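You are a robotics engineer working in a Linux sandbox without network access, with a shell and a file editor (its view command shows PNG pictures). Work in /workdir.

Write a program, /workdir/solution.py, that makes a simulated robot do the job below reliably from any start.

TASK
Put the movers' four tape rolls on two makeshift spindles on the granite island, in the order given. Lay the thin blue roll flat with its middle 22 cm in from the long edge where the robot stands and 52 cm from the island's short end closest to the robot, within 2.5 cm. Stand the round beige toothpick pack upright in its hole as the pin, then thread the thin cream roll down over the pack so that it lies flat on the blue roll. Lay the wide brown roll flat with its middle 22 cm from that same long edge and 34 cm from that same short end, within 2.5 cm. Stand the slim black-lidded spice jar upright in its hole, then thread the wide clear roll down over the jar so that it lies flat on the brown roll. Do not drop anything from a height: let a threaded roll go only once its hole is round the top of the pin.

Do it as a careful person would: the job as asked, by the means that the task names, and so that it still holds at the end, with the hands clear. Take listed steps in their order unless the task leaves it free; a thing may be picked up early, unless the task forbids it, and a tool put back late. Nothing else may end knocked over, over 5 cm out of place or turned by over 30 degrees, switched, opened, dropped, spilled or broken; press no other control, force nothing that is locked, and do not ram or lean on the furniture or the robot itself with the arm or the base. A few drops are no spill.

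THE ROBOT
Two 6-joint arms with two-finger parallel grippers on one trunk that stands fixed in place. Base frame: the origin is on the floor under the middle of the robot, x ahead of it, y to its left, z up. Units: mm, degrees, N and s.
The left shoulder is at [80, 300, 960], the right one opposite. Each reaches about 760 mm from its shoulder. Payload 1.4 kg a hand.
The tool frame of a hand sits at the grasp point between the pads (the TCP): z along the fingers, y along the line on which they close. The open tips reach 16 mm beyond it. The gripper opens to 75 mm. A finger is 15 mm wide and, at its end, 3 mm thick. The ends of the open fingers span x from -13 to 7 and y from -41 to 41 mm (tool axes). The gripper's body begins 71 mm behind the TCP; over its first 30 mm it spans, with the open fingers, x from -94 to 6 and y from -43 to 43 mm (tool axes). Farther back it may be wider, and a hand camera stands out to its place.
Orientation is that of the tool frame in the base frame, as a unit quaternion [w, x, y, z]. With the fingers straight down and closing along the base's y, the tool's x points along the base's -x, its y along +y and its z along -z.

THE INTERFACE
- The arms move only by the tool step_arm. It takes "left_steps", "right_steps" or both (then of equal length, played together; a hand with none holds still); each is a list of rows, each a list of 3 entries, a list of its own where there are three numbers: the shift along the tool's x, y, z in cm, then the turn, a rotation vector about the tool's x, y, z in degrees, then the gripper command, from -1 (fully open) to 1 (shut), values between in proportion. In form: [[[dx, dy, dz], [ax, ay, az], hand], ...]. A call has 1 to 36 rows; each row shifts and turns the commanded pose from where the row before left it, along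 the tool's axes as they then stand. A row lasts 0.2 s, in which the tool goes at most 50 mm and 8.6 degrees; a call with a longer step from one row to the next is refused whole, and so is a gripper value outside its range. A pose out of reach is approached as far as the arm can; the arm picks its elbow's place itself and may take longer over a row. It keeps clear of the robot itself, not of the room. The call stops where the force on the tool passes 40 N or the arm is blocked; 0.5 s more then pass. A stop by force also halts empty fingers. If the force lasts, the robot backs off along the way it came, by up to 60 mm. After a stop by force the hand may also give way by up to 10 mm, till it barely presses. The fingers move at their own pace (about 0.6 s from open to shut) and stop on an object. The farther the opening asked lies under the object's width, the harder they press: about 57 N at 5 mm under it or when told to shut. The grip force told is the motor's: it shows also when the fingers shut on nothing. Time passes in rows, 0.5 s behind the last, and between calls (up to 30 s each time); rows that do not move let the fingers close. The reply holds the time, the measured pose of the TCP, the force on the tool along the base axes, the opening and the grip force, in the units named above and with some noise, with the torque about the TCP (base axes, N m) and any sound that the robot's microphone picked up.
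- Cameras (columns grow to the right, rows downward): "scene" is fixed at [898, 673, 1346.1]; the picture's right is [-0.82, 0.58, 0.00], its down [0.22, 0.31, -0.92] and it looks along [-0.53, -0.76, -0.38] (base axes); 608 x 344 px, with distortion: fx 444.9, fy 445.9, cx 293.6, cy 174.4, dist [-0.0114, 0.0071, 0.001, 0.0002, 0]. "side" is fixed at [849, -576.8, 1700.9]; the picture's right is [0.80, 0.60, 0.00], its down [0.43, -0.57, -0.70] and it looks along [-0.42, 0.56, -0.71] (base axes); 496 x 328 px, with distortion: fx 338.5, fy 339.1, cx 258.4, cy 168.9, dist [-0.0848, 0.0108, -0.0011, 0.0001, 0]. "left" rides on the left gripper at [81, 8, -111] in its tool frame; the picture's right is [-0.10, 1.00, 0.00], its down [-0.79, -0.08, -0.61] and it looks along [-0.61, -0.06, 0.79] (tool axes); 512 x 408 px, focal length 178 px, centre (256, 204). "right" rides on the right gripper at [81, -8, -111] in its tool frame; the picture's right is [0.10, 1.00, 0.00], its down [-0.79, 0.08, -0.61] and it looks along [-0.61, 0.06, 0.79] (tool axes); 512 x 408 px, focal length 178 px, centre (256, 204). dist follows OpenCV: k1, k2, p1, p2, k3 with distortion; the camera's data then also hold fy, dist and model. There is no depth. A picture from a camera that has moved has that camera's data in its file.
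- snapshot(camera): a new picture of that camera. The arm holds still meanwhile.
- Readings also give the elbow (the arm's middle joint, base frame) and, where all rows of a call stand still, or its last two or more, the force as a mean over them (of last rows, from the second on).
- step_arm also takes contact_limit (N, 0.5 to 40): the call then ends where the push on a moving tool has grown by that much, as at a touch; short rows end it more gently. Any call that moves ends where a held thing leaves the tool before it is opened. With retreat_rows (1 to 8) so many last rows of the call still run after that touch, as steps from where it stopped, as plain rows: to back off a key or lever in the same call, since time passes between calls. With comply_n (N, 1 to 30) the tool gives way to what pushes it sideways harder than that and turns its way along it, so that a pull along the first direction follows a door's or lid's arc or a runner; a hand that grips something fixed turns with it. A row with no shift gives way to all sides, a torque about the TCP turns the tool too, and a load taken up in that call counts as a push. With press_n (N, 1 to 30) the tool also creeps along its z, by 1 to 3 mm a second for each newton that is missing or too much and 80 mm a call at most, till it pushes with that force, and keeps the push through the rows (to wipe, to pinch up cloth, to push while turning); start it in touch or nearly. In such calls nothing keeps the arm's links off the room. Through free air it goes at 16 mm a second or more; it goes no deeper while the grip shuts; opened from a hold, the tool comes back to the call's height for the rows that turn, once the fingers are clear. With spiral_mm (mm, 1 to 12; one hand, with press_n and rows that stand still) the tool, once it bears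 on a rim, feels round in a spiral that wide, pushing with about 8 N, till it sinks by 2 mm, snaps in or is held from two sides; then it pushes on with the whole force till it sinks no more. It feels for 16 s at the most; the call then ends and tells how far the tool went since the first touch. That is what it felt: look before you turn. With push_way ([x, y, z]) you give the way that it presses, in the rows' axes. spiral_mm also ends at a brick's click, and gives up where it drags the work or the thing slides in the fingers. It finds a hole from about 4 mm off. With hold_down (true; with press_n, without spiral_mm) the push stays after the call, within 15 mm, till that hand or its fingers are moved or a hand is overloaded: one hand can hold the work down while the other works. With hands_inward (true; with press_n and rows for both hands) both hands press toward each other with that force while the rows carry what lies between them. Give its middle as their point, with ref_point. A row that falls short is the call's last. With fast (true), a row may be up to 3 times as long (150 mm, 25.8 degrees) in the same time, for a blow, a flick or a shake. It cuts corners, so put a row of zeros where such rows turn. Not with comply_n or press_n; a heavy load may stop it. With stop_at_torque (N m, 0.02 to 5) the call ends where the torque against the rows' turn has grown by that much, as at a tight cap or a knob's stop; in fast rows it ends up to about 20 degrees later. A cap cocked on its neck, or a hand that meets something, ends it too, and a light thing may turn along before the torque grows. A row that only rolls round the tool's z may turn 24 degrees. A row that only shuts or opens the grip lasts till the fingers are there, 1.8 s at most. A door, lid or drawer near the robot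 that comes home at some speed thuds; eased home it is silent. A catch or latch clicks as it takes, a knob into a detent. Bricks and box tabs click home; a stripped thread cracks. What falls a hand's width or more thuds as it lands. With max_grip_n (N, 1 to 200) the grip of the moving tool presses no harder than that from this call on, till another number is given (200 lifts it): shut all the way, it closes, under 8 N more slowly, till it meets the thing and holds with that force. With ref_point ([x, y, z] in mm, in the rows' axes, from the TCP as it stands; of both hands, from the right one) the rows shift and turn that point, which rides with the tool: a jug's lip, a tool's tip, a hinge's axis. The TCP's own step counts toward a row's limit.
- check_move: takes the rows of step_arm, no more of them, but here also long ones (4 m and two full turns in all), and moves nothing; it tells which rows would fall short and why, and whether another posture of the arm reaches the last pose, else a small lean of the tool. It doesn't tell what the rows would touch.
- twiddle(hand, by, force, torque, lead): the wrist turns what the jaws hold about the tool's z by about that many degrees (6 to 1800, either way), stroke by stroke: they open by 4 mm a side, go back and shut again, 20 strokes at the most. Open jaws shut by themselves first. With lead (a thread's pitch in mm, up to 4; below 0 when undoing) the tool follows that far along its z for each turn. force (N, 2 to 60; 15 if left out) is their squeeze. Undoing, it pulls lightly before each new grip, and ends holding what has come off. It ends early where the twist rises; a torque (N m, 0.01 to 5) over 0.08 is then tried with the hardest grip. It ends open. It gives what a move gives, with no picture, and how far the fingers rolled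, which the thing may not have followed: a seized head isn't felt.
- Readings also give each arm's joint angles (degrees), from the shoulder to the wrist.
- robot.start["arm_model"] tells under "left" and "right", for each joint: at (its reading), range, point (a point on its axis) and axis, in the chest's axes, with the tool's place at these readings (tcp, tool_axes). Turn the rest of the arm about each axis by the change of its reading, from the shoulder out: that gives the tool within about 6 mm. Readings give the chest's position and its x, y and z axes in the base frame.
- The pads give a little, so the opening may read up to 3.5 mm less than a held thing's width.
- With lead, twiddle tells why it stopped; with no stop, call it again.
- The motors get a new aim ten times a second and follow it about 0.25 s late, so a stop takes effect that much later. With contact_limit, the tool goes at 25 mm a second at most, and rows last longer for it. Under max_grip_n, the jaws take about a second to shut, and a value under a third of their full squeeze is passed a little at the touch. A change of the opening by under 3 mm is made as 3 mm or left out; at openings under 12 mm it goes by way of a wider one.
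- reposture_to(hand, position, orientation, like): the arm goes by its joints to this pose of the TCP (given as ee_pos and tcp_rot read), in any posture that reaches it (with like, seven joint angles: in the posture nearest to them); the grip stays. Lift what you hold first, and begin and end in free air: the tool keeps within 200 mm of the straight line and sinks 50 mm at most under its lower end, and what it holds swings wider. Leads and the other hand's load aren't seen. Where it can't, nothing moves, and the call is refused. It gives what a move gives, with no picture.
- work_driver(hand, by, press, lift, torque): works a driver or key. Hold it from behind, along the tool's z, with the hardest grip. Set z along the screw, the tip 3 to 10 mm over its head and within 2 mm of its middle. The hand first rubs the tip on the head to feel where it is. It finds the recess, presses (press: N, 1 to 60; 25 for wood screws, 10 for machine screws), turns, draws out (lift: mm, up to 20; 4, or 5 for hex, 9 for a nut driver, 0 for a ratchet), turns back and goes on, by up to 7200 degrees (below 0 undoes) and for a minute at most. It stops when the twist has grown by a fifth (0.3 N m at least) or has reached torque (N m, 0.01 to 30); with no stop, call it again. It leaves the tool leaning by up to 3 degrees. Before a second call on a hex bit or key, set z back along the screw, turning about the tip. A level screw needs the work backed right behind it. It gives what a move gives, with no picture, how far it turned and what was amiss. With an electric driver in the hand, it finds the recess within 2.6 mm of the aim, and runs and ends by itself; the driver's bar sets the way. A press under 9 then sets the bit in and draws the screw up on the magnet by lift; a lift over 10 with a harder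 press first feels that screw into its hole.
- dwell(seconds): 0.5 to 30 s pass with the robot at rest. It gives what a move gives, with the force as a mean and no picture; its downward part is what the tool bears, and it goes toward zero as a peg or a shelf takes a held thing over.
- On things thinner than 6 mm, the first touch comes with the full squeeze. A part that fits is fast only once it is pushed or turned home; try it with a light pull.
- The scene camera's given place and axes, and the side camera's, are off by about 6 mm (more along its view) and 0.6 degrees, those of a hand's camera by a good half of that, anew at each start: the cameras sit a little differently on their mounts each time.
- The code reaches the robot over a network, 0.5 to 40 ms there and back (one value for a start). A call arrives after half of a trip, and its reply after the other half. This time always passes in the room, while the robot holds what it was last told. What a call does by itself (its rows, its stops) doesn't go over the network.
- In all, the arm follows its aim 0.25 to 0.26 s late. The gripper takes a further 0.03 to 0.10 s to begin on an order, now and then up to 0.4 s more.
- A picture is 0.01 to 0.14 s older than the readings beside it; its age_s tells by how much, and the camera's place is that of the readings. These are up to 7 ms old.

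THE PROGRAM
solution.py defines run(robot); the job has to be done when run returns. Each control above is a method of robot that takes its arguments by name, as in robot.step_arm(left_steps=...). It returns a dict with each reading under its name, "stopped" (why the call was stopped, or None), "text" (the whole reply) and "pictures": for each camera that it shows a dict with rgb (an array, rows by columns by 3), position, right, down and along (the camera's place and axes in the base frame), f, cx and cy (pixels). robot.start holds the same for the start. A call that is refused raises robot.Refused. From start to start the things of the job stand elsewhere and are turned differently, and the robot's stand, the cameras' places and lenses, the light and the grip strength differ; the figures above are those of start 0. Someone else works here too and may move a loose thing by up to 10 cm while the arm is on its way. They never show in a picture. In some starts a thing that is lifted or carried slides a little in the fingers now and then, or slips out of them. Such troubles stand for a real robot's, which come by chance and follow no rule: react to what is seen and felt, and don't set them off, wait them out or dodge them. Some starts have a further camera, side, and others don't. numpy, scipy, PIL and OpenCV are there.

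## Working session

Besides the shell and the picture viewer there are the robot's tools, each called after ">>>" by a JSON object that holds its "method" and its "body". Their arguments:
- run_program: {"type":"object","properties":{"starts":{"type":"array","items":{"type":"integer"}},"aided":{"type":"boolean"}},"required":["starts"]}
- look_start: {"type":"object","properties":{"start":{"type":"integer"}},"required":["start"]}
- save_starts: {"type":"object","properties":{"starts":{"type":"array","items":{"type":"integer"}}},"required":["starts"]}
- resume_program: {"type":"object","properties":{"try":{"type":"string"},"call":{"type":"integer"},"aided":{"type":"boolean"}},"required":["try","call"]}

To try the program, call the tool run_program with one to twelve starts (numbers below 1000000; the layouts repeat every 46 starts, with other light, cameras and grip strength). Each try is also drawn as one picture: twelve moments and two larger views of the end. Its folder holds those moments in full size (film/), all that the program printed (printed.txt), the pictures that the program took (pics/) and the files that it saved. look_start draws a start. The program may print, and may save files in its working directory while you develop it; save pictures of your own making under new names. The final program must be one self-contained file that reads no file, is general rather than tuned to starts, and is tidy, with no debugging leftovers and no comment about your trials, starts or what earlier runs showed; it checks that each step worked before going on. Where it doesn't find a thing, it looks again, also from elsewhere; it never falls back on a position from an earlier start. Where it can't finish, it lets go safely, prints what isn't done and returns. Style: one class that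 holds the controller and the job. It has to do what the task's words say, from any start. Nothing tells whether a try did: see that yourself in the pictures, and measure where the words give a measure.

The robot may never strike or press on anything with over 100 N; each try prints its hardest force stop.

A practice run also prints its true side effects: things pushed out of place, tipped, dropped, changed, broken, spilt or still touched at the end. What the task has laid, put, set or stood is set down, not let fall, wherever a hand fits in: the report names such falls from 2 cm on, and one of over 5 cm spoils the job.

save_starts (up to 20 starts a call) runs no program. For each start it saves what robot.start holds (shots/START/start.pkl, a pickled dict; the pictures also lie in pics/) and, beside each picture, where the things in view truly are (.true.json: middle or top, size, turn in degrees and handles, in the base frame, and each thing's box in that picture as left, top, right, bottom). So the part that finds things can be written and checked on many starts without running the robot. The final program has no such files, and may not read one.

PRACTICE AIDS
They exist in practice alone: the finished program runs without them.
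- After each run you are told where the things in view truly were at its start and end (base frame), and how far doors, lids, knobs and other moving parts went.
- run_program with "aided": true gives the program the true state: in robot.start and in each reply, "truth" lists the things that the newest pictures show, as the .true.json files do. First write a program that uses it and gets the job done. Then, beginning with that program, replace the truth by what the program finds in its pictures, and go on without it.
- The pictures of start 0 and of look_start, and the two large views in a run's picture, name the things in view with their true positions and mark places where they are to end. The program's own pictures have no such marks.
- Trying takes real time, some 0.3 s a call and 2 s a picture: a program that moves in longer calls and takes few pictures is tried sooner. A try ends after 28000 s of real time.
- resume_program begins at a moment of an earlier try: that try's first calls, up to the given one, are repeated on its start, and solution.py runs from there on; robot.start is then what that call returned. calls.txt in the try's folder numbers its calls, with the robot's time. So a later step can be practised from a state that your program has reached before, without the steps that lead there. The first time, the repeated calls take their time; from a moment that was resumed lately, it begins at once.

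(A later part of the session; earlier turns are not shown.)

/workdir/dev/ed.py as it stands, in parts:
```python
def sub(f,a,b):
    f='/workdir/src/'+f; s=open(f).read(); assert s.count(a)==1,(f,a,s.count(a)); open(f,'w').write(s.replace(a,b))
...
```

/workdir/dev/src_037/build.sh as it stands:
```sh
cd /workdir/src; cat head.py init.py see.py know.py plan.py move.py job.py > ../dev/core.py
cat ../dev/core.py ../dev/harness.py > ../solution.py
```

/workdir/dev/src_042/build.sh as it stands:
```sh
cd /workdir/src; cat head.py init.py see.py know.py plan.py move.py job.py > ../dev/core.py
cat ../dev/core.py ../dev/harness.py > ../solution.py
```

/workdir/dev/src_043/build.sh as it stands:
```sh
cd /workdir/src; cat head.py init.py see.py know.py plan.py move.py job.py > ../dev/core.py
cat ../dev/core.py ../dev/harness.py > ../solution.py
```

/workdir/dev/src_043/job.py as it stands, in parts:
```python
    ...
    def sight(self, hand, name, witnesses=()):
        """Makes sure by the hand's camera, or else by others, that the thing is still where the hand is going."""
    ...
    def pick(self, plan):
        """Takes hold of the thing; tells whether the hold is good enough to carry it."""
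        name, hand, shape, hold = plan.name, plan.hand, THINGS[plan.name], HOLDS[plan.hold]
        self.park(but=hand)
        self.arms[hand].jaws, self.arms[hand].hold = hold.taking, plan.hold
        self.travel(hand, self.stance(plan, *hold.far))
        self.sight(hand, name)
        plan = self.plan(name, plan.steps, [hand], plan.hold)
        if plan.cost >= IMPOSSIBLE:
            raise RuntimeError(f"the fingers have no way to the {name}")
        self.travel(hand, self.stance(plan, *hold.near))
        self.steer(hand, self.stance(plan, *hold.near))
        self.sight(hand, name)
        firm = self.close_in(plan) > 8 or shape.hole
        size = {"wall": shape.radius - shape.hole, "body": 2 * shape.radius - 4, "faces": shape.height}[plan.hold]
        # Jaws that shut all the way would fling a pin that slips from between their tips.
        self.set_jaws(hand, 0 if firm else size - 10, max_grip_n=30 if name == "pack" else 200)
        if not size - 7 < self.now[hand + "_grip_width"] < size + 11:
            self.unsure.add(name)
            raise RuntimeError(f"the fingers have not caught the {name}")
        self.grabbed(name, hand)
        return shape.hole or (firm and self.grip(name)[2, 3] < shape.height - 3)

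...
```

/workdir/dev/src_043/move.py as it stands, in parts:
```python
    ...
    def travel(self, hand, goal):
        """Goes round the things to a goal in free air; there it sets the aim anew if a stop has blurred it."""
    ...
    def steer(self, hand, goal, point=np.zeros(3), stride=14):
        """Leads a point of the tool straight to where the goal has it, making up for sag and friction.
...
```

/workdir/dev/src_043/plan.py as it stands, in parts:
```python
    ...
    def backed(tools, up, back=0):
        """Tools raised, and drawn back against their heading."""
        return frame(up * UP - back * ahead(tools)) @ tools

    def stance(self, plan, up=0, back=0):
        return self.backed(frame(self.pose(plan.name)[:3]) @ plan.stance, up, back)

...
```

```bash
cd /workdir; grep -B4 -E "Setback: the .* (is not where|not in sight)" runs/04[45]*/notes.txt runs/03[0-9]*/notes.txt 2>/dev/null | grep -E "look.*pick|look.*close_in|Setback|PICK" | cut -c1-130 | tail -75
```

```text
runs/031_start202/notes.txt:Setback: the cream is not where it was
runs/031_start209/notes.txt-PICK blue right cost 9 tilt 32 off [-19.7  37.8  24.2] at [ 448.6 -127.2  914.1] to [553.9 -41.  914. 
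runs/031_start209/notes.txt-  #3 look right pick:1099 H[-1.7 -5.9 -5.4  0.1  2.3  1.9] | blue:0.76/0.76/23 cream:0.80/0.69/2 brown
runs/031_start209/notes.txt-  #4 look right pick:1105 H[-1.5 -4.8 -6.8  0.   2.5  1.8] | blue:0.01/0.09/-1! cream:0.70/0.70/0 clea
runs/031_start209/notes.txt:Setback: the blue is not where it was
runs/032_start1/notes.txt-PICK blue right cost 8 tilt 26 off [ 13.3 -40.4  24.7] at [ 449.9 -153.1  914. ] to [ 553.  -143.4  914.
runs/032_start1/notes.txt-  #4 look right pick:1099 H[-2.3 -3.7 -0.7  0.2  1.5 -2.8] blue[ 0.2  1.1 -0. ]t0 | blue:0.75/0.71/12 cr
runs/032_start1/notes.txt-  #5 look right pick:1105 H[-1.6 -4.5 -1.7  0.9  2.  -3. ] blue[-1.   1.9 -0.1]t0 | blue-0.02/0.08/-1! b
runs/032_start1/notes.txt:Setback: the blue is not where it was
runs/032_start8/notes.txt-PICK brown left cost 6 tilt 29 off [ 7.7 43.9 45.4] at [457.  214.7 913.9] to [553.4 141.9 914. ] wall a
runs/032_start8/notes.txt-  #28 look left pick:1099 H[-4.5  7.4  3.7 -1.6 -0.1 -2.3] brown[ 1.1  5.  -0.1]t0 | brown:0.71/0.67/1 c
runs/032_start8/notes.txt-  #29 look left pick:1105 H[-3.5  7.1  3.6 -1.7 -0.1 -2.3] brown[ 1.2  5.2 -0.1]t0 | brown-0.04/0.12/-1!
runs/032_start8/notes.txt:Setback: the brown is not where it was
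runs/034_start232/notes.txt-PICK blue right cost 10 tilt 35 off [-19.4  37.9  23.8] at [ 488.9 -117.5  914. ] to [554.6 -43.  914.
runs/034_start232/notes.txt-  #4 look right pick:1100 H[-1.2 -4.   1.8  1.   0.7 -0.5] blue[ 1.9 -0.  -0. ]t0 | blue:0.71/0.73/2 c
runs/034_start232/notes.txt-  #5 look right pick:1106 H[-1.2 -2.8  0.9  0.9  0.7 -0.7] blue[ 2.6 -0.7  0. ]t0 | blue:0.06/0.10/-1!
runs/034_start232/notes.txt:Setback: the blue is not where it was
runs/034_start233/notes.txt-PICK pack right cost 12 tilt 42 off [ 0.  0. 53.] at [ 649.8 -246.2  914. ] to [ 553.  -245.1  914. ] 
runs/034_start233/notes.txt-  #12 look right pick:1100 H[-4.4 -0.9 -0.7  1.1  1.1  1.8] pack[-0.1 -2.6  0.4]t0 | blue:0.76/0.79/1 
runs/034_start233/notes.txt-  #13 look right pick:1106 H[-3.4 -0.9 -1.2  1.   1.1  1.8] pack[ 1.7 -2.7  0.5]t0 | blue:0.78/0.78/0 
runs/034_start233/notes.txt:Setback: the pack is not where it was
runs/034_start99/notes.txt-PICK blue right cost 10 tilt 38 off [-15.9  39.6  23.5] at [ 504.4 -161.7  914. ] to [605.1 -96.4 914. 
runs/034_start99/notes.txt-  #4 look right pick:1100 H[ 1.4 -8.9 -4.3  2.5  2.2  0.2] blue[ 3.4 -3.  -0.1]t0 | blue:0.73/0.72/21 c
runs/034_start99/notes.txt-  #5 look right pick:1106 H[ 0.8 -7.7 -5.3  2.3  2.3 -0.2] blue[ 3.4 -3.6 -0. ]t0 | blue-0.01/0.07/-1! 
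runs/034_start99/notes.txt:Setback: the blue is not where it was
runs/035_start145/notes.txt-PICK pack right cost 14 tilt 58 off [ 0.  0. 53.] at [ 705.7 -120.6  914.2] to [607.1 -93.4 914. ] bod
runs/035_start145/notes.txt-  #12 look right pick:1102 H[ 1.7 -5.  -7.5  1.9  2.5  0.3] pack[ 6.4 -4.6  0.6]t0 | blue:0.79/0.71/2 
runs/035_start145/notes.txt-  #13 look right pick:1108 H[ 3.  -4.5 -8.7  1.8  2.5  0.4] pack[ 4.1 -4.2  0.6]t0 | blue:0.82/0.61/1 
runs/035_start145/notes.txt:Setback: the pack is not where it was
runs/035_start191/notes.txt-PICK blue right cost 10 tilt 38 off [  9.3 -41.6  23.5] at [ 508.5 -162.2  914. ] to [608.9 -95.3 914.
runs/035_start191/notes.txt-  #4 look right pick:1102 H[ 1.8 -9.1 -1.6  1.9  2.7  0.3] blue[ 6.6 -4.1 -0.1]t0 cream[ 9.1 -4.5  0.1
runs/035_start191/notes.txt-  #5 look right pick:1108 H[ 3.1 -8.9 -2.4  2.2  2.6  0.4] blue[ 8.  -3.7 -0.1]t0 cream[ 9.  -5.1  0.1
runs/035_start191/notes.txt:Setback: the blue is not where it was
runs/035_start237/notes.txt-PICK blue right cost 10 tilt 38 off [-15.9  39.6  23.5] at [ 506.8 -161.1  913.9] to [607.7 -96.8 914.
runs/035_start237/notes.txt-  #4 look right pick:1102 H[ 0.6 -9.5 -2.   2.4  2.3  0.3] blue[ 4.9 -2.6 -0.1]t0 | blue:0.73/0.71/19 
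runs/035_start237/notes.txt-  #5 look right pick:1108 H[ 1.4 -5.6 -4.5  2.7  2.2  0.8] blue[ 5.1 -4.  -0.1]t0 | blue-0.01/0.10/-1!
runs/035_start237/notes.txt:Setback: the blue is not where it was
runs/036_start284/notes.txt-PICK blue right cost 10 tilt 35 off [-20.3  37.5  23.8] at [ 431.4 -131.7  914. ] to [554.8 -46.3 914.
runs/036_start284/notes.txt-  #4 look right pick:1101 H[-2.2 -6.8 -1.8  0.   1.5 -0.9] | blue:0.74/0.72 cream:0.72/0.63 brown:0.72
runs/036_start284/notes.txt-  #5 look right pick:1107 H[-2.1 -6.  -2.4 -0.   1.7 -1.1] | blue:0.05/0.09! cream:0.71/0.68 brown:0.7
runs/036_start284/notes.txt:Setback: the blue is not where it was
runs/036_start289/notes.txt-PICK brown left cost 7 tilt 32 off [-16.6 -41.3  45.2] at [373.3 190.4 913.8] to [554.6  90.6 914. ] w
runs/036_start289/notes.txt-  #28 look left pick:1101 H[-5.3  5.3  1.7  0.1  1.2 -2.2] | brown:0.67/0.55 clear:0.81/0.62 cream:0.1
runs/036_start289/notes.txt-  #29 look left pick:1107 H[-4.4  3.6  1.4  0.7  1.2 -2.2] | brown:0.18/0.11! clear:0.78/0.62 cream:0.
runs/036_start289/notes.txt:Setback: the brown is not where it was
runs/036_start297/notes.txt-PICK blue left cost 12 tilt 38 off [23.7 35.4 23.5] at [ 451.  -139.9  914.1] to [553.9  58.8 914. ] w
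runs/036_start297/notes.txt-  #4 look left pick:1101 H[ 0.2  8.1 -4.6 -2.9  1.8  6.6] | blue:0.69/0.58 cream:0.64/0.44 pack:0.34/0
runs/036_start297/notes.txt-  #5 look left pick:1107 H[-0.9  6.6 -7.1 -2.7  1.7  6.7] | blue-0.03/0.09! cream:0.64/0.56 pack:0.46/
runs/036_start297/notes.txt:Setback: the blue is not where it was
runs/036_start298/notes.txt-PICK brown left cost 8 tilt 41 off [ 6.4 44.1 44. ] at [453.2 217.8 913.6] to [606.  138.7 914. ] wall
runs/036_start298/notes.txt-  #28 look left pick:1101 H[-3.4  2.9  3.   0.7 -1.   0.4] | brown:0.73/0.69 clear:0.84/0.64 cream:0.7
runs/036_start298/notes.txt-  #29 look left pick:1107 H[-2.9  3.1  3.2  0.6 -0.7  0.4] | brown-0.01/0.13! clear:0.82/0.63 cream:0.
runs/036_start298/notes.txt:Setback: the brown is not where it was
runs/039_start38/notes.txt-PICK blue right cost 11 tilt 44 off [-14.2  40.2  22.6] at [ 511.7 -185.   914. ] to [605.1 -88.8 914. 
runs/039_start38/notes.txt-  #4 look right pick:1121 H[-2.9 -0.3 13.7 -0.3 -4.  -0.5] blue[ 3.7 -4.3  0. ]t0 clear[ -4.3 -12.3  -0
runs/039_start38/notes.txt-  #5 look right pick:1127 H[-2.2  2.2 13.3 -0.3 -4.2 -0. ] blue[ 3.8 -3.2 -0.1]t0 clear[ -5.  -10.8  -0
runs/039_start38/notes.txt:Setback: the blue is not where it was
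runs/039_start38/notes.txt-PICK brown left cost 27 tilt 82 off [-54.8  -0.3  26.2] at [547.5 302.5 962.8] to [769.6 -15.2 940. ] f
runs/039_start38/notes.txt-  #47 look left pick:1121 H[-1.  -2.  -9.9  2.7  0.8  0.6] brown[ 0.6 -2.4  1. ]t0 | brown:0.64/0.51 cl
runs/039_start38/notes.txt-  #48 look left pick:1127 H[-1.5 -0.6 -9.8  2.8  1.1  0.7] brown[ 0.4 -2.2  1.1]t0 | brown:0.41/0.26! c
runs/039_start38/notes.txt:Setback: the brown is not in sight
runs/039_start38/notes.txt-PICK brown left cost 48 tilt 32 off [-33.  -29.9  45.2] at [504.  337.2 914. ] to [546.9 304.2 962. ] w
runs/039_start38/notes.txt-  #69 look left pick:1121 H[ 0.   5.2 -5.8  1.   1.5 -0.5] brown[ 10.1  25.1 -28. ]t39 | brown:0.25/0.1
runs/039_start38/notes.txt:Setback: the brown is not in sight
runs/039_start38/notes.txt-PICK brown left cost 49 tilt 35 off [-33.3 -29.6  44.8] at [503.9 336.4 914. ] to [547.3 304.3 962. ] w
runs/039_start38/notes.txt-  #72 look left pick:1121 H[ 0.2  5.3 -5.6  1.   1.3 -0.5] brown[  9.8  24.3 -28. ]t39 | brown:0.23/0.2
runs/039_start38/notes.txt:Setback: the brown is not in sight
runs/039_start38/notes.txt-PICK clear left cost 49 tilt 29 off [ -1.3 -44.5  45.4] at [571.4 304.5 913.6] to [479.5 334.3 962. ] w
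runs/039_start38/notes.txt-  #75 look left pick:1121 H[-3.2  2.1 -5.  -0.4  2.3 -0. ] brown[  9.6  24.3 -28. ]t39 clear[ 0.7 -1.5 
runs/039_start38/notes.txt-  #76 look left pick:1127 H[-4.8  1.5 -5.8 -0.4  2.4  0.2] brown[  9.6  24.3 -28. ]t39 clear[ 0.7 -1.6 
runs/039_start38/notes.txt:Setback: the clear is not in sight
runs/039_start38/notes.txt-PICK clear left cost 48 tilt 29 off [ -1.3 -44.5  45.4] at [571.6 304.6 913.5] to [479.7 334.4 962. ] w
runs/039_start38/notes.txt-  #78 look left pick:1121 H[-3.5  1.5 -3.5 -0.7  2.8 -0.1] brown[  9.6  24.3 -28. ]t39 clear[ 0.6 -1.5 
runs/039_start38/notes.txt-  #79 look left pick:1127 H[-4.5  0.9 -4.6 -1.1  2.6  0.1] brown[  9.6  24.3 -28. ]t39 clear[ 0.6 -1.6 
runs/039_start38/notes.txt:Setback: the clear is not in sight
```

View /workdir/view/a.png

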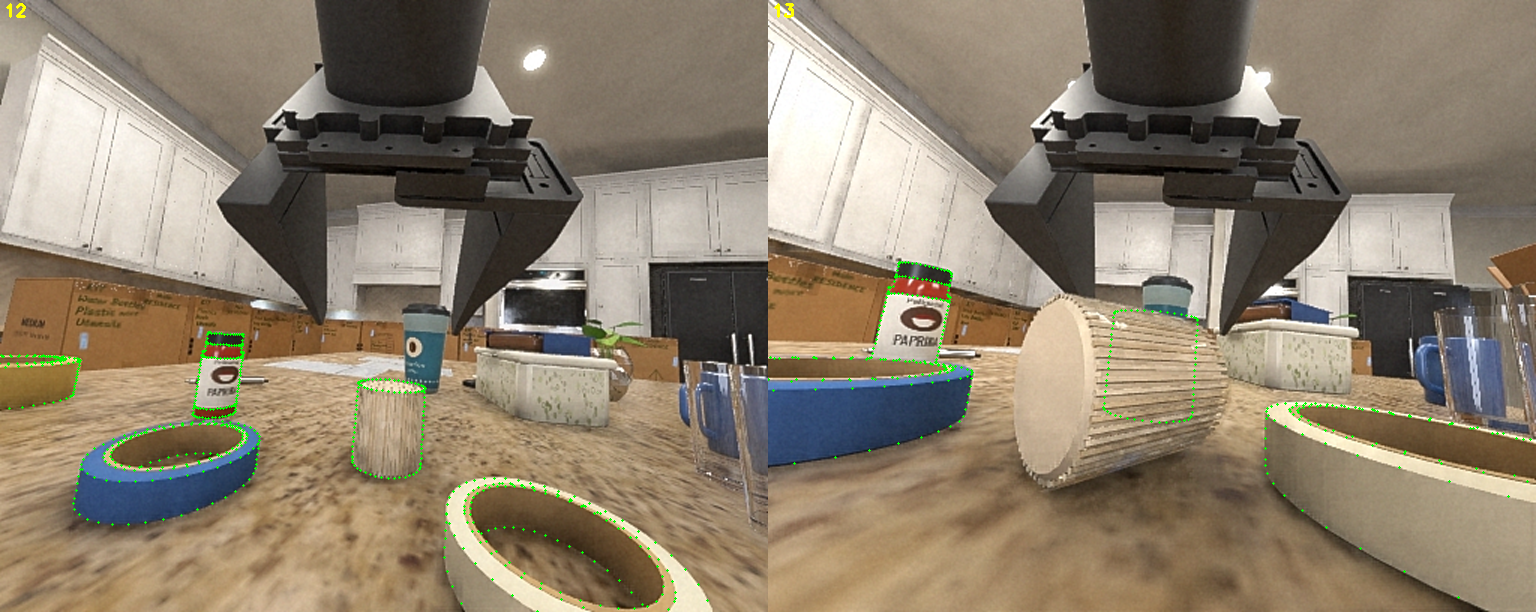

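```bash
cd /workdir; ls -d runs/0[2-4]*/ | wc -l; cat runs/0[2-4]*/notes.txt 2>/dev/null | grep -E "^(Setback|Stopped)" | sed -E 's/(blue|cream|brown|clear)/ROLL/; s/(left|right)/X/' | cut -c1-70 | sort | uniq -c | sort -rn | head -24; grep -l "slipped" runs/*/notes.txt; awk '/PICK cream/{c++} c==1' runs/045_start338/notes.txt | sed -n 8,34p | cut -c1-170
```

```text
155
     30 Setback: the ROLL is not where it was
     11 Setback: the X arm cannot get there
     11 Setback: the ROLL is not in sight
     10 Setback: the jar is out of reach or hemmed in
      8 Setback: the fingers do not get round the jar
      7 Setback: X hand out of reach, approached as far as the arm can
      6 Setback: the pack is not where it was
      6 Setback: the ROLL cannot be put down as it is held
      5 Stopped: the X arm cannot get there
      5 Setback: the fingers do not get round the ROLL
      4 Setback: the pack is not in sight
      4 Setback: the ROLL has slipped out of the fingers
      4 Setback: the ROLL does not line up
      3 Stopped: not found: jar
      3 Stopped: not found: ROLL
      3 Setback: the place for the ROLL is not as it was
      3 Setback: the fingers do not get round the pack
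      3 Setback: the ROLL does not go down
      3 Setback (none) hooking ('pack',)
      2 Stopped: the jar is out of reach or hemmed in
      2 Stopped: X hand out of reach, approached as far as the arm can
      2 Setback: the fingers have not caught the jar
      1 Stopped: the fingers do not get round the jar
      1 Stopped: the fingers do not get round the ROLL
runs/032_start0/notes.txt
runs/032_start1/notes.txt
runs/032_start17/notes.txt
runs/032_start2/notes.txt
runs/032_start8/notes.txt
runs/032_start9/notes.txt
  jaws 0 15.0 54.4
  steer 4 miss[-0.2 -0.2 -1.3] ang 0.7 lag[ 3.  -2.1 -2.1] F[1.6, -0.7, 0.7] w15.0
  #25 look right carry:1173 H[-3.   0.1 -6.3 -3.3  3.9  1.5] | cream:0.36/0.52 blue- brown- clear- pack- jar-
  #26 look right <genexpr>:1198<<genexpr>:1199 H[-1.3 -3.2 -7.4 -2.5  4.1  1.3] | cream:0.71/0.59 blue:0.67/0.68 brown:0.66/0.60 clear:0.61/0.63 pack:0.44/0.40 jar:0.48/0
  steer 2 miss[-0.3  1.3 -0.1] ang 0.6 lag[1.6 0.3 9.9] F[8.6, 2.4, 4.0] w15.0
  #27 look right lower:1204<put:1220 H[-0.4 -3.6 -8.1 -2.5  4.1  1.2] | cream:0.72/0.58 blue:0.67/0.68 brown:0.66/0.61 clear:0.57/0.63 jar:0.49/0.68 pack:0.46/0.42
  steer 5 miss[ 2.5  0.2 25. ] ang 3.1 lag[ -1.1  -0.4 -28.3] F[-1.2, 0.2, 7.6] w15.0
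  #28 look right lower:1212<put:1220 H[-1.  -2.5 -5.9 -2.4  4.   1. ] | cream:0.68/0.58 blue:0.66/0.65 brown:0.62/0.62 jar:0.48/0.63 pack:0.39/0.36 clear:0.47/0.58
  steer 0 miss[ 2.1  0.6 28.3] ang 2.6 lag[ -1.1  -0.4 -28.3] F[-0.5, 0.8, 7.6] w15.0
  #29 look right lower:1212<put:1220 H[-1.2 -2.3 -5.6 -2.3  3.9  1. ] | cream:0.68/0.59 blue:0.66/0.64 brown:0.62/0.62 jar:0.48/0.63 pack:0.38/0.42 clear:0.47/0.56
  steer 0 miss[ 1.8  0.6 29. ] ang 2.8 lag[ -1.2  -0.4 -28.3] F[-1.0, 0.7, 9.0] w15.0
  #30 look right lower:1212<put:1220 H[-1.  -2.1 -5.5 -2.3  3.9  0.9] | cream:0.69/0.58 blue:0.66/0.66 brown:0.62/0.60 jar:0.47/0.65 pack:0.38/0.33 clear:0.48/0.58
Setback: the cream does not go down
  steer 4 miss[-0.4  0.5 -1.5] ang 0.8 lag[ 2.5 -1.6  1.2] F[-4.6, -1.0, -3.8] w15.0
  #31 look right recover:1258 H[-1.8 -1.2 -6.  -2.3  4.   0.9] | cream:0.60/0.59 blue:0.58/0.67 brown:0.70/0.65 pack:0.44/0.37 clear:0.72/0.60 jar:0.46/0.68
  resync
  #32 look right <genexpr>:1198<<genexpr>:1199 H[-2.2 -0.7 -6.5 -2.2  3.9  1. ] | cream:0.78/0.61 brown:0.70/0.57 clear:0.65/0.59 pack:0.29/0.56 blue- jar:0.32/0.66
  steer 3 miss[-0.1 -0.1  0.4] ang 0.5 lag[ 2.7 -0.  -1.6] F[-1.2, 0.3, 0.4] w15.0
  #33 look right lower:1204<put:1220 H[-2.2 -1.2 -6.  -2.1  4.   1. ] | cream:0.74/0.63 brown:0.62/0.54 clear:0.56/0.57 pack:0.31/0.33! blue- jar-
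  steer 3 miss[1.5 0.4 1.4] ang 0.3 lag[ 0.9  0.1 -3. ] F[0.1, -0.7, 1.4] w15.0
  #34 look right lower:1212<put:1220 H[-1.9 -2.  -6.5 -2.2  4.1  1.2] | cream:0.59/0.59 brown:0.60/0.54 blue:0.38/0.55 clear:0.48/0.50 pack:0.40/0.48 jar-
  RELEASE cream [-139.4   17.8  -23.2] tilt 0.2
  jaws 29 29.0 0.1
  steer 3 miss[ 0.7  0.3 -0.3] ang 0.6 lag[-0.7 -0.   5.9] F[0.1, -0.3, -2.7] w29.0
  #35 look right release:1239<release:1360 H[-2.8 -1.5 -5.5 -2.   4.   1.1] | cream:0.75/0.68 brown:0.76/0.57 blue:0.61/0.55 clear:0.71/0.56 pack:0.38/0.57 jar-
  LIES cream [-139.9   16.7  -22.8] False
```

```bash
cd /workdir/src; PYTHONPATH=../dev python - <<'E'
from ed import *
sub('job.py','''        self.travel(hand, self.stance(plan, *hold.near))
        self.steer(hand, self.stance(plan, *hold.near))
''','''        # The fingers go down among the things only after a look from close by.
        self.travel(hand, self.backed(self.stance(plan, *hold.near), 25))
        self.sight(hand, name)
        self.steer(hand, self.stance(plan, *hold.near))
''')
E
sh build.sh; cp -r /workdir/src /workdir/dev/src_046
```

```text
(no output)
```

>>> {"method": "run_program", "body": {"starts": [326,341,343,344,346,347,349,350,360,363,375,383]}}

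```text
start 326: the program ran to its end; ended at 311 s after 310 calls; force stops 0; side effects: none; picture: runs/046_start326/film.png
truly, at the start (base frame, mm): masking tape roll middle [567.0, -89.0, 926.0], turned 99.0 degrees; near corner of the island top [540.0, 100.0, 914.0], turned -90.0 degrees; toothpick pack middle [700.0, -117.0, 947.0], turned -90.0 degrees; masking tape roll middle [620.0, -227.0, 926.0], turned -90.0 degrees; packing tape roll middle [482.0, 207.0, 938.0], turned 91.0 degrees; paprika jar middle [714.0, 109.0, 964.0], turned -24.0 degrees; packing tape roll middle [626.0, 341.0, 938.0], turned 80.0 degrees; cutlery top drawer middle [599.0, 190.0, 769.0], slid to 0.0 (shut 0.0, open 430.0); toddler drawer middle [597.0, -510.0, 768.0], slid to 0.0 (shut 0.0, open 430.0); drinking glass middle [720.0, -400.0, 969.0], turned -90.0 degrees
truly, at the end (base frame, mm): masking tape roll middle [604.0, 8.0, 926.0], turned 106.0 degrees; near corner of the island top [540.0, 100.0, 914.0], turned -90.0 degrees; toothpick pack middle [607.0, 6.0, 947.0], turned -68.0 degrees; masking tape roll middle [604.0, 9.0, 950.0], turned -56.0 degrees; packing tape roll middle [601.0, 187.0, 938.0], turned 92.0 degrees; paprika jar middle [602.0, 190.0, 964.0], turned -39.0 degrees; packing tape roll middle [603.0, 186.0, 986.0], turned 92.0 degrees; drinking glass middle [720.0, -400.0, 969.0], turned -90.0 degrees; toddler drawer middle [597.0, -510.0, 768.0], slid to 0.0 (shut 0.0, open 430.0); drinking glass middle [730.0, -500.0, 969.0], turned -90.0 degrees
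truly, parts that move: cutlery top drawer slides from 0 (shut) to 430 (open) mm: 0 at the start, 0 to 0 on the way, 0 at the end; toddler drawer slides from 0 (shut) to 430 (open) mm: 0 at the start, 0 to 0 on the way, 0 at the end; cutlery second drawer slides from 0 (shut) to 430 (open) mm: 0 at the start, 0 to 0 on the way, 0 at the end; wipes tub lid turns from 0 (shut) to 110 (open) degrees: -0 at the start, -0 to -0 on the way, -0 at the end
Both spindles are done.
VERDICT

start 341: the program ran to its end; ended at 344 s after 353 calls; force stops 0; side effects: none; picture: runs/046_start341/film.png
truly, at the start (base frame, mm): masking tape roll middle [371.0, -126.0, 926.0], turned -82.0 degrees; near corner of the island top [490.0, -50.0, 914.0], turned -90.0 degrees; toothpick pack middle [650.0, -162.0, 947.0], turned -90.0 degrees; masking tape roll middle [595.0, -353.0, 926.0], turned 55.0 degrees; packing tape roll middle [418.0, 161.0, 938.0], turned -167.0 degrees; paprika jar middle [677.0, 256.0, 964.0], turned 157.0 degrees; packing tape roll middle [570.0, 268.0, 938.0], turned -90.0 degrees; cutlery top drawer middle [549.0, 40.0, 769.0], slid to 0.0 (shut 0.0, open 430.0); drinking glass middle [670.0, -550.0, 969.0], turned -90.0 degrees
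truly, at the end (base frame, mm): masking tape roll middle [552.0, -144.0, 926.0], turned -76.0 degrees; near corner of the island top [490.0, -50.0, 914.0], turned -90.0 degrees; toothpick pack middle [553.0, -145.0, 947.0], turned -87.0 degrees; masking tape roll middle [551.0, -142.0, 950.0], turned 81.0 degrees; packing tape roll middle [551.0, 37.0, 938.0], turned 172.0 degrees; paprika jar middle [552.0, 37.0, 964.0], turned 132.0 degrees; packing tape roll middle [551.0, 35.0, 986.0], turned -118.0 degrees; drinking glass middle [670.0, -550.0, 969.0], turned -90.0 degrees; drinking glass middle [680.0, -650.0, 969.0], turned -90.0 degrees
truly, parts that move: cutlery top drawer slides from 0 (shut) to 430 (open) mm: 0 at the start, 0 to 0 on the way, 0 at the end; cutlery second drawer slides from 0 (shut) to 430 (open) mm: 0 at the start, 0 to 0 on the way, 0 at the end; wipes tub lid turns from 0 (shut) to 110 (open) degrees: -0 at the start, -0 to -0 on the way, -0 at the end; toddler drawer slides from 0 (shut) to 430 (open) mm: 0 at the start, 0 to 0 on the way, 0 at the end
Setback: the blue is not where it was
Both spindles are done.
VERDICT

start 343: the program ran to its end; ended at 364 s after 364 calls; force stops 0; side effects: none; picture: runs/046_start343/film.png
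truly, at the start (base frame, mm): masking tape roll middle [450.0, -141.0, 926.0], turned -90.0 degrees; near corner of the island top [490.0, 150.0, 914.0], turned -90.0 degrees; toothpick pack middle [650.0, -71.0, 947.0], turned -90.0 degrees; masking tape roll middle [570.0, -181.0, 926.0], turned -90.0 degrees; packing tape roll middle [436.0, 190.0, 938.0], turned 71.0 degrees; paprika jar middle [670.0, 328.0, 964.0], turned 114.0 degrees; packing tape roll middle [589.0, 457.0, 938.0], turned 69.0 degrees; cutlery top drawer middle [549.0, 240.0, 769.0], slid to 0.0 (shut 0.0, open 430.0); toddler drawer middle [547.0, -460.0, 768.0], slid to 0.0 (shut 0.0, open 430.0); permanent marker middle [628.0, -642.0, 923.0], turned -177.0 degrees
truly, at the end (base frame, mm): masking tape roll middle [552.0, 57.0, 926.0], turned -33.0 degrees; near corner of the island top [490.0, 150.0, 914.0], turned -90.0 degrees; toothpick pack middle [554.0, 57.0, 947.0], turned -66.0 degrees; masking tape roll middle [553.0, 59.0, 950.0], turned -65.0 degrees; packing tape roll middle [553.0, 234.0, 938.0], turned 73.0 degrees; paprika jar middle [555.0, 233.0, 964.0], turned 104.0 degrees; packing tape roll middle [555.0, 236.0, 986.0], turned 71.0 degrees; drinking glass middle [670.0, -350.0, 969.0], turned -90.0 degrees; drinking glass middle [680.0, -450.0, 969.0], turned -90.0 degrees; toddler drawer middle [547.0, -460.0, 768.0], slid to 0.0 (shut 0.0, open 430.0); permanent marker middle [628.0, -642.0, 923.0], turned -177.0 degrees; cutlery top drawer middle [549.0, 240.0, 769.0], slid to 0.0 (shut 0.0, open 430.0); marker cap middle [632.0, -696.0, 922.0], turned -177.0 degrees
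truly, parts that move: cutlery top drawer slides from 0 (shut) to 430 (open) mm: 0 at the start, 0 to 0 on the way, 0 at the end; toddler drawer slides from 0 (shut) to 430 (open) mm: 0 at the start, 0 to 0 on the way, 0 at the end; cutlery second drawer slides from 0 (shut) to 430 (open) mm: 0 at the start, 0 to 0 on the way, 0 at the end; wipes tub lid turns from 0 (shut) to 110 (open) degrees: -0 at the start, -0 to -0 on the way, -0 at the end
Setback: the clear is not where it was
Setback: the clear is not in sight
Both spindles are done.
VERDICT

start 344: the program ran to its end; ended at 314 s after 325 calls; force stops 0; side effects: none; picture: runs/046_start344/film.png
truly, at the start (base frame, mm): masking tape roll middle [523.0, -32.0, 926.0], turned -93.0 degrees; near corner of the island top [540.0, 50.0, 914.0], turned -90.0 degrees; toothpick pack middle [700.0, -78.0, 947.0], turned -90.0 degrees; masking tape roll middle [635.0, -213.0, 926.0], turned -149.0 degrees; packing tape roll middle [451.0, 217.0, 938.0], turned 106.0 degrees; paprika jar middle [684.0, 258.0, 964.0], turned -175.0 degrees; packing tape roll middle [620.0, 352.0, 938.0], turned -90.0 degrees; cutlery top drawer middle [599.0, 140.0, 769.0], slid to 0.0 (shut 0.0, open 430.0); toddler drawer middle [597.0, -560.0, 768.0], slid to 0.0 (shut 0.0, open 430.0); drinking glass middle [720.0, -450.0, 969.0], turned -90.0 degrees
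truly, at the end (base frame, mm): masking tape roll middle [600.0, -38.0, 926.0], turned -95.0 degrees; near corner of the island top [540.0, 50.0, 914.0], turned -90.0 degrees; toothpick pack middle [602.0, -38.0, 947.0], turned -84.0 degrees; masking tape roll middle [602.0, -36.0, 950.0], turned -135.0 degrees; packing tape roll middle [602.0, 140.0, 938.0], turned 106.0 degrees; paprika jar middle [602.0, 139.0, 964.0], turned 173.0 degrees; packing tape roll middle [603.0, 135.0, 986.0], turned -124.0 degrees; drinking glass middle [720.0, -450.0, 969.0], turned -90.0 degrees
truly, parts that move: cutlery top drawer slides from 0 (shut) to 430 (open) mm: 0 at the start, 0 to 0 on the way, 0 at the end; toddler drawer slides from 0 (shut) to 430 (open) mm: 0 at the start, 0 to 0 on the way, 0 at the end; cutlery second drawer slides from 0 (shut) to 430 (open) mm: 0 at the start, 0 to 0 on the way, 0 at the end; wipes tub lid turns from 0 (shut) to 110 (open) degrees: -0 at the start, -0 to -0 on the way, -0 at the end
Both spindles are done.
VERDICT

start 346: the program ran to its end; ended at 341 s after 344 calls; force stops 0; side effects: none; picture: runs/046_start346/film.png
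truly, at the start (base frame, mm): masking tape roll middle [514.0, -197.0, 926.0], turned 37.0 degrees; near corner of the island top [540.0, -50.0, 914.0], turned -90.0 degrees; toothpick pack middle [730.0, -210.0, 947.0], turned -90.0 degrees; masking tape roll middle [650.0, -320.0, 926.0], turned -90.0 degrees; packing tape roll middle [430.0, 95.0, 938.0], turned 165.0 degrees; paprika jar middle [745.0, 44.0, 964.0], turned 32.0 degrees; packing tape roll middle [651.0, 247.0, 938.0], turned 178.0 degrees; cutlery top drawer middle [599.0, 40.0, 769.0], slid to 0.0 (shut 0.0, open 430.0)
truly, at the end (base frame, mm): masking tape roll middle [603.0, -143.0, 926.0], turned 38.0 degrees; near corner of the island top [540.0, -50.0, 914.0], turned -90.0 degrees; toothpick pack middle [606.0, -144.0, 947.0], turned -81.0 degrees; masking tape roll middle [606.0, -140.0, 950.0], turned -68.0 degrees; packing tape roll middle [606.0, 39.0, 938.0], turned 169.0 degrees; paprika jar middle [606.0, 35.0, 964.0], turned 37.0 degrees; packing tape roll middle [609.0, 37.0, 986.0], turned 176.0 degrees; drinking glass middle [720.0, -550.0, 969.0], turned -90.0 degrees
truly, parts that move: cutlery top drawer slides from 0 (shut) to 430 (open) mm: 0 at the start, 0 to 0 on the way, 0 at the end; wipes tub lid turns from 0 (shut) to 110 (open) degrees: -0 at the start, -0 to -0 on the way, -0 at the end; toddler drawer slides from 0 (shut) to 430 (open) mm: 0 at the start, 0 to 0 on the way, 0 at the end
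Both spindles are done.
VERDICT

start 347: the program ran to its end; ended at 308 s after 320 calls; force stops 0; side effects: none; picture: runs/046_start347/film.png
truly, at the start (base frame, mm): masking tape roll middle [447.0, -126.0, 926.0], turned 147.0 degrees; near corner of the island top [490.0, 50.0, 914.0], turned -90.0 degrees; toothpick pack middle [691.0, -110.0, 947.0], turned -90.0 degrees; masking tape roll middle [611.0, -220.0, 926.0], turned -90.0 degrees; packing tape roll middle [374.0, 257.0, 938.0], turned -177.0 degrees; paprika jar middle [660.0, 201.0, 964.0], turned -117.0 degrees; packing tape roll middle [610.0, 332.0, 938.0], turned 110.0 degrees; cutlery top drawer middle [549.0, 140.0, 769.0], slid to 0.0 (shut 0.0, open 430.0); toddler drawer middle [547.0, -560.0, 768.0], slid to 0.0 (shut 0.0, open 430.0); drinking glass middle [670.0, -450.0, 969.0], turned -90.0 degrees
truly, at the end (base frame, mm): masking tape roll middle [550.0, -44.0, 926.0], turned 152.0 degrees; near corner of the island top [490.0, 50.0, 914.0], turned -90.0 degrees; toothpick pack middle [553.0, -45.0, 947.0], turned -70.0 degrees; masking tape roll middle [550.0, -43.0, 950.0], turned -60.0 degrees; packing tape roll middle [549.0, 137.0, 938.0], turned 167.0 degrees; paprika jar middle [549.0, 137.0, 964.0], turned -126.0 degrees; packing tape roll middle [552.0, 134.0, 986.0], turned 85.0 degrees; drinking glass middle [670.0, -450.0, 969.0], turned -90.0 degrees; drinking glass middle [680.0, -550.0, 969.0], turned -90.0 degrees; toddler drawer middle [547.0, -560.0, 768.0], slid to 0.0 (shut 0.0, open 430.0)
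truly, parts that move: cutlery top drawer slides from 0 (shut) to 430 (open) mm: 0 at the start, 0 to 0 on the way, 0 at the end; toddler drawer slides from 0 (shut) to 430 (open) mm: 0 at the start, 0 to 0 on the way, 0 at the end; cutlery second drawer slides from 0 (shut) to 430 (open) mm: 0 at the start, 0 to 0 on the way, 0 at the end; wipes tub lid turns from 0 (shut) to 110 (open) degrees: -0 at the start, -0 to -0 on the way, -0 at the end
Both spindles are done.
VERDICT

start 349: the program ran to its end; ended at 294 s after 301 calls; force stops 0; side effects: none; picture: runs/046_start349/film.png
truly, at the start (base frame, mm): masking tape roll middle [487.0, -96.0, 926.0], turned 8.0 degrees; near corner of the island top [540.0, 50.0, 914.0], turned -90.0 degrees; toothpick pack middle [700.0, -60.0, 947.0], turned -90.0 degrees; masking tape roll middle [608.0, -256.0, 926.0], turned 154.0 degrees; packing tape roll middle [474.0, 244.0, 938.0], turned -98.0 degrees; paprika jar middle [730.0, 257.0, 964.0], turned -116.0 degrees; packing tape roll middle [620.0, 370.0, 938.0], turned -90.0 degrees; cutlery top drawer middle [599.0, 140.0, 769.0], slid to 0.0 (shut 0.0, open 430.0); toddler drawer middle [597.0, -560.0, 768.0], slid to 0.0 (shut 0.0, open 430.0); drinking glass middle [720.0, -450.0, 969.0], turned -90.0 degrees
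truly, at the end (base frame, mm): masking tape roll middle [599.0, -40.0, 926.0], turned 10.0 degrees; near corner of the island top [540.0, 50.0, 914.0], turned -90.0 degrees; toothpick pack middle [602.0, -40.0, 947.0], turned -86.0 degrees; masking tape roll middle [600.0, -36.0, 950.0], turned 174.0 degrees; packing tape roll middle [602.0, 139.0, 938.0], turned -111.0 degrees; paprika jar middle [601.0, 139.0, 964.0], turned -129.0 degrees; packing tape roll middle [601.0, 135.0, 986.0], turned -126.0 degrees; drinking glass middle [720.0, -450.0, 969.0], turned -90.0 degrees
truly, parts that move: cutlery top drawer slides from 0 (shut) to 430 (open) mm: 0 at the start, 0 to 0 on the way, 0 at the end; toddler drawer slides from 0 (shut) to 430 (open) mm: 0 at the start, 0 to 0 on the way, 0 at the end; cutlery second drawer slides from 0 (shut) to 430 (open) mm: 0 at the start, 0 to 0 on the way, 0 at the end; wipes tub lid turns from 0 (shut) to 110 (open) degrees: -0 at the start, -0 to -0 on the way, -0 at the end
Both spindles are done.
VERDICT

start 350: the program ran to its end; ended at 320 s after 321 calls; force stops 0; side effects: none; picture: runs/046_start350/film.png
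truly, at the start (base frame, mm): masking tape roll middle [508.0, -171.0, 926.0], turned -176.0 degrees; near corner of the island top [490.0, 0.0, 914.0], turned -90.0 degrees; toothpick pack middle [650.0, -193.0, 947.0], turned -90.0 degrees; masking tape roll middle [535.0, -309.0, 926.0], turned -171.0 degrees; packing tape roll middle [437.0, 174.0, 938.0], turned 78.0 degrees; paprika jar middle [654.0, 109.0, 964.0], turned 67.0 degrees; packing tape roll middle [597.0, 238.0, 938.0], turned 152.0 degrees; cutlery top drawer middle [549.0, 90.0, 769.0], slid to 0.0 (shut 0.0, open 430.0); toddler drawer middle [547.0, -610.0, 768.0], slid to 0.0 (shut 0.0, open 430.0); drinking glass middle [670.0, -500.0, 969.0], turned -90.0 degrees
truly, at the end (base frame, mm): masking tape roll middle [553.0, -94.0, 926.0], turned -168.0 degrees; near corner of the island top [490.0, 0.0, 914.0], turned -90.0 degrees; toothpick pack middle [556.0, -95.0, 947.0], turned -78.0 degrees; masking tape roll middle [553.0, -92.0, 950.0], turned -144.0 degrees; packing tape roll middle [553.0, 84.0, 938.0], turned 59.0 degrees; paprika jar middle [552.0, 85.0, 964.0], turned 61.0 degrees; packing tape roll middle [553.0, 82.0, 986.0], turned 155.0 degrees; drinking glass middle [670.0, -500.0, 969.0], turned -90.0 degrees; drinking glass middle [680.0, -600.0, 969.0], turned -90.0 degrees; toddler drawer middle [547.0, -610.0, 768.0], slid to 0.0 (shut 0.0, open 430.0)
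truly, parts that move: cutlery top drawer slides from 0 (shut) to 430 (open) mm: 0 at the start, 0 to 0 on the way, 0 at the end; toddler drawer slides from 0 (shut) to 430 (open) mm: 0 at the start, 0 to 0 on the way, 0 at the end; cutlery second drawer slides from 0 (shut) to 430 (open) mm: 0 at the start, 0 to 0 on the way, 0 at the end; wipes tub lid turns from 0 (shut) to 110 (open) degrees: -0 at the start, -0 to -0 on the way, -0 at the end
Setback: the brown is not where it was
  REPLY 311 {'stopped': None, 'clock': 309.4, 'left hand out of reach, approached as far as the arm can': "row 1 (row 1: the arm can't take that pose from this posture; short by 0.0 mm and 3.0 degrees)"}
Both spindles are done.
VERDICT

start 360: the program ran to its end; ended at 482 s after 481 calls; force stops 0; side effects: none; picture: runs/046_start360/film.png
truly, at the start (base frame, mm): masking tape roll middle [510.0, -186.0, 926.0], turned -86.0 degrees; near corner of the island top [540.0, 0.0, 914.0], turned -90.0 degrees; toothpick pack middle [700.0, -203.0, 947.0], turned -90.0 degrees; masking tape roll middle [620.0, -313.0, 926.0], turned -90.0 degrees; packing tape roll middle [424.0, 134.0, 938.0], turned 173.0 degrees; paprika jar middle [767.0, -13.0, 964.0], turned -91.0 degrees; packing tape roll middle [569.0, 306.0, 938.0], turned 39.0 degrees; cutlery top drawer middle [599.0, 90.0, 769.0], slid to 0.0 (shut 0.0, open 430.0); toddler drawer middle [597.0, -610.0, 768.0], slid to 0.0 (shut 0.0, open 430.0)
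truly, at the end (base frame, mm): masking tape roll middle [599.0, -91.0, 926.0], turned -77.0 degrees; near corner of the island top [540.0, 0.0, 914.0], turned -90.0 degrees; toothpick pack middle [602.0, -94.0, 947.0], turned -78.0 degrees; masking tape roll middle [601.0, -90.0, 950.0], turned -68.0 degrees; packing tape roll middle [605.0, 85.0, 938.0], turned 178.0 degrees; paprika jar middle [608.0, 85.0, 964.0], turned -107.0 degrees; packing tape roll middle [606.0, 83.0, 986.0], turned 6.0 degrees; drinking glass middle [720.0, -500.0, 969.0], turned -90.0 degrees; drinking glass middle [730.0, -600.0, 969.0], turned -90.0 degrees; toddler drawer middle [597.0, -610.0, 768.0], slid to 0.0 (shut 0.0, open 430.0)
truly, parts that move: cutlery top drawer slides from 0 (shut) to 430 (open) mm: 0 at the start, 0 to 0 on the way, 0 at the end; toddler drawer slides from 0 (shut) to 430 (open) mm: 0 at the start, 0 to 0 on the way, 0 at the end; cutlery second drawer slides from 0 (shut) to 430 (open) mm: 0 at the start, 0 to 0 on the way, 0 at the end; wipes tub lid turns from 0 (shut) to 110 (open) degrees: -0 at the start, -0 to -0 on the way, -0 at the end
PICK jar left cost 154 t
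Setback: the fingers do not get round the jar
Both spindles are done.
VERDICT

start 363: the program ran to its end; ended at 356 s after 363 calls; force stops 0; side effects: none; picture: runs/046_start363/film.png
truly, at the start (base frame, mm): masking tape roll middle [470.0, -131.0, 926.0], turned 78.0 degrees; near corner of the island top [540.0, 0.0, 914.0], turned -90.0 degrees; toothpick pack middle [754.0, -160.0, 947.0], turned -90.0 degrees; masking tape roll middle [674.0, -270.0, 926.0], turned -90.0 degrees; packing tape roll middle [493.0, 110.0, 938.0], turned 78.0 degrees; paprika jar middle [782.0, 45.0, 964.0], turned 8.0 degrees; packing tape roll middle [541.0, 260.0, 938.0], turned 28.0 degrees; cutlery top drawer middle [599.0, 90.0, 769.0], slid to 0.0 (shut 0.0, open 430.0); toddler drawer middle [597.0, -610.0, 768.0], slid to 0.0 (shut 0.0, open 430.0)
truly, at the end (base frame, mm): masking tape roll middle [601.0, -93.0, 926.0], turned 77.0 degrees; near corner of the island top [540.0, 0.0, 914.0], turned -90.0 degrees; toothpick pack middle [604.0, -94.0, 947.0], turned -81.0 degrees; masking tape roll middle [605.0, -92.0, 950.0], turned -82.0 degrees; packing tape roll middle [603.0, 88.0, 938.0], turned 80.0 degrees; paprika jar middle [607.0, 83.0, 964.0], turned 37.0 degrees; packing tape roll middle [606.0, 81.0, 986.0], turned 4.0 degrees; drinking glass middle [720.0, -500.0, 969.0], turned -90.0 degrees
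truly, parts that move: cutlery top drawer slides from 0 (shut) to 430 (open) mm: 0 at the start, 0 to 0 on the way, 0 at the end; toddler drawer slides from 0 (shut) to 430 (open) mm: 0 at the start, 0 to 0 on the way, 0 at the end; cutlery second drawer slides from 0 (shut) to 430 (open) mm: 0 at the start, 0 to 0 on the way, 0 at the end; wipes tub lid turns from 0 (shut) to 110 (open) degrees: -0 at the start, -0 to -0 on the way, -0 at the end
PICK jar left cost 153 t
Both spindles are done.
VERDICT

start 375: the program ran to its end; ended at 636 s after 609 calls; force stops 0; side effects: none; picture: runs/046_start375/film.png
truly, at the start (base frame, mm): masking tape roll middle [502.0, -157.0, 926.0], turned 6.0 degrees; near corner of the island top [540.0, 0.0, 914.0], turned -90.0 degrees; toothpick pack middle [700.0, -116.0, 947.0], turned -90.0 degrees; masking tape roll middle [614.0, -304.0, 926.0], turned -146.0 degrees; packing tape roll middle [598.0, 192.0, 938.0], turned -91.0 degrees; paprika jar middle [829.0, 267.0, 964.0], turned -116.0 degrees; packing tape roll middle [620.0, 314.0, 938.0], turned -90.0 degrees; cutlery top drawer middle [599.0, 90.0, 769.0], slid to 0.0 (shut 0.0, open 430.0); toddler drawer middle [597.0, -610.0, 768.0], slid to 0.0 (shut 0.0, open 430.0)
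truly, at the end (base frame, mm): masking tape roll middle [602.0, -89.0, 926.0], turned 13.0 degrees; near corner of the island top [540.0, 0.0, 914.0], turned -90.0 degrees; toothpick pack middle [604.0, -90.0, 947.0], turned -85.0 degrees; masking tape roll middle [604.0, -86.0, 950.0], turned -123.0 degrees; packing tape roll middle [601.0, 86.0, 938.0], turned -101.0 degrees; paprika jar middle [603.0, 86.0, 964.0], turned -136.0 degrees; packing tape roll middle [601.0, 82.0, 986.0], turned -80.0 degrees; drinking glass middle [720.0, -500.0, 969.0], turned -90.0 degrees
truly, parts that move: cutlery top drawer slides from 0 (shut) to 430 (open) mm: 0 at the start, 0 to 0 on the way, 0 at the end; toddler drawer slides from 0 (shut) to 430 (open) mm: 0 at the start, 0 to 0 on the way, 0 at the end; cutlery second drawer slides from 0 (shut) to 430 (open) mm: 0 at the start, 0 to 0 on the way, 0 at the end; wipes tub lid turns from 0 (shut) to 110 (open) degrees: -0 at the start, -0 to -0 on the way, -0 at the end
PICK clear left cost 214
Setback: the fingers do not get round the jar
PICK clear left cost 217
  REPLY 336 {'stopped': None, 'clock': 355.6, 'left hand out of reach, approached as far as the arm can': "row 1 (row 1: the arm can't take that pose from this posture; short by 0.0 mm and 4.0 degrees)"}
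PICK clear left cost 192
PICK clear left cost 40 
  REPLY 497 {'stopped': None, 'clock': 526.2, 'left hand out of reach, approached as far as the arm can': "row 1 (row 1: the arm can't take that pose from this posture; short by 0.0 mm and 3.0 degrees)"}
  REPLY 598 {'stopped': None, 'clock': 624.5, 'left hand out of reach, approached as far as the arm can': "row 1 (row 1: the arm can't take that pose from this posture; short by 0.0 mm and 4.0 degrees)"}
Both spindles are done.
VERDICT

start 383: the program ran to its end; ended at 564 s after 537 calls; force stops 0; side effects: none; picture: runs/046_start383/film.png
truly, at the start (base frame, mm): masking tape roll middle [424.0, -304.0, 926.0], turned -177.0 degrees; near corner of the island top [540.0, -200.0, 914.0], turned -90.0 degrees; toothpick pack middle [700.0, -299.0, 947.0], turned -90.0 degrees; masking tape roll middle [582.0, -420.0, 926.0], turned 114.0 degrees; packing tape roll middle [447.0, 59.0, 938.0], turned -141.0 degrees; paprika jar middle [808.0, 113.0, 964.0], turned 86.0 degrees; packing tape roll middle [620.0, 131.0, 938.0], turned -90.0 degrees
truly, at the end (base frame, mm): masking tape roll middle [601.0, -294.0, 926.0], turned -169.0 degrees; near corner of the island top [540.0, -200.0, 914.0], turned -90.0 degrees; toothpick pack middle [601.0, -297.0, 947.0], turned -91.0 degrees; masking tape roll middle [602.0, -292.0, 950.0], turned 90.0 degrees; packing tape roll middle [605.0, -115.0, 938.0], turned -168.0 degrees; paprika jar middle [606.0, -123.0, 964.0], turned 75.0 degrees; packing tape roll middle [605.0, -120.0, 986.0], turned -116.0 degrees
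truly, parts that move: cutlery top drawer slides from 0 (shut) to 430 (open) mm: 0 at the start, 0 to 0 on the way, 0 at the end; cutlery second drawer slides from 0 (shut) to 430 (open) mm: 0 at the start, 0 to 0 on the way, 0 at the end; toddler drawer slides from 0 (shut) to 430 (open) mm: 0 at the start, 0 to 0 on the way, 0 at the end
PICK clear left cost 218
PICK clear left cost 195
PICK clear right cost 31
Both spindles are done.
VERDICT
```

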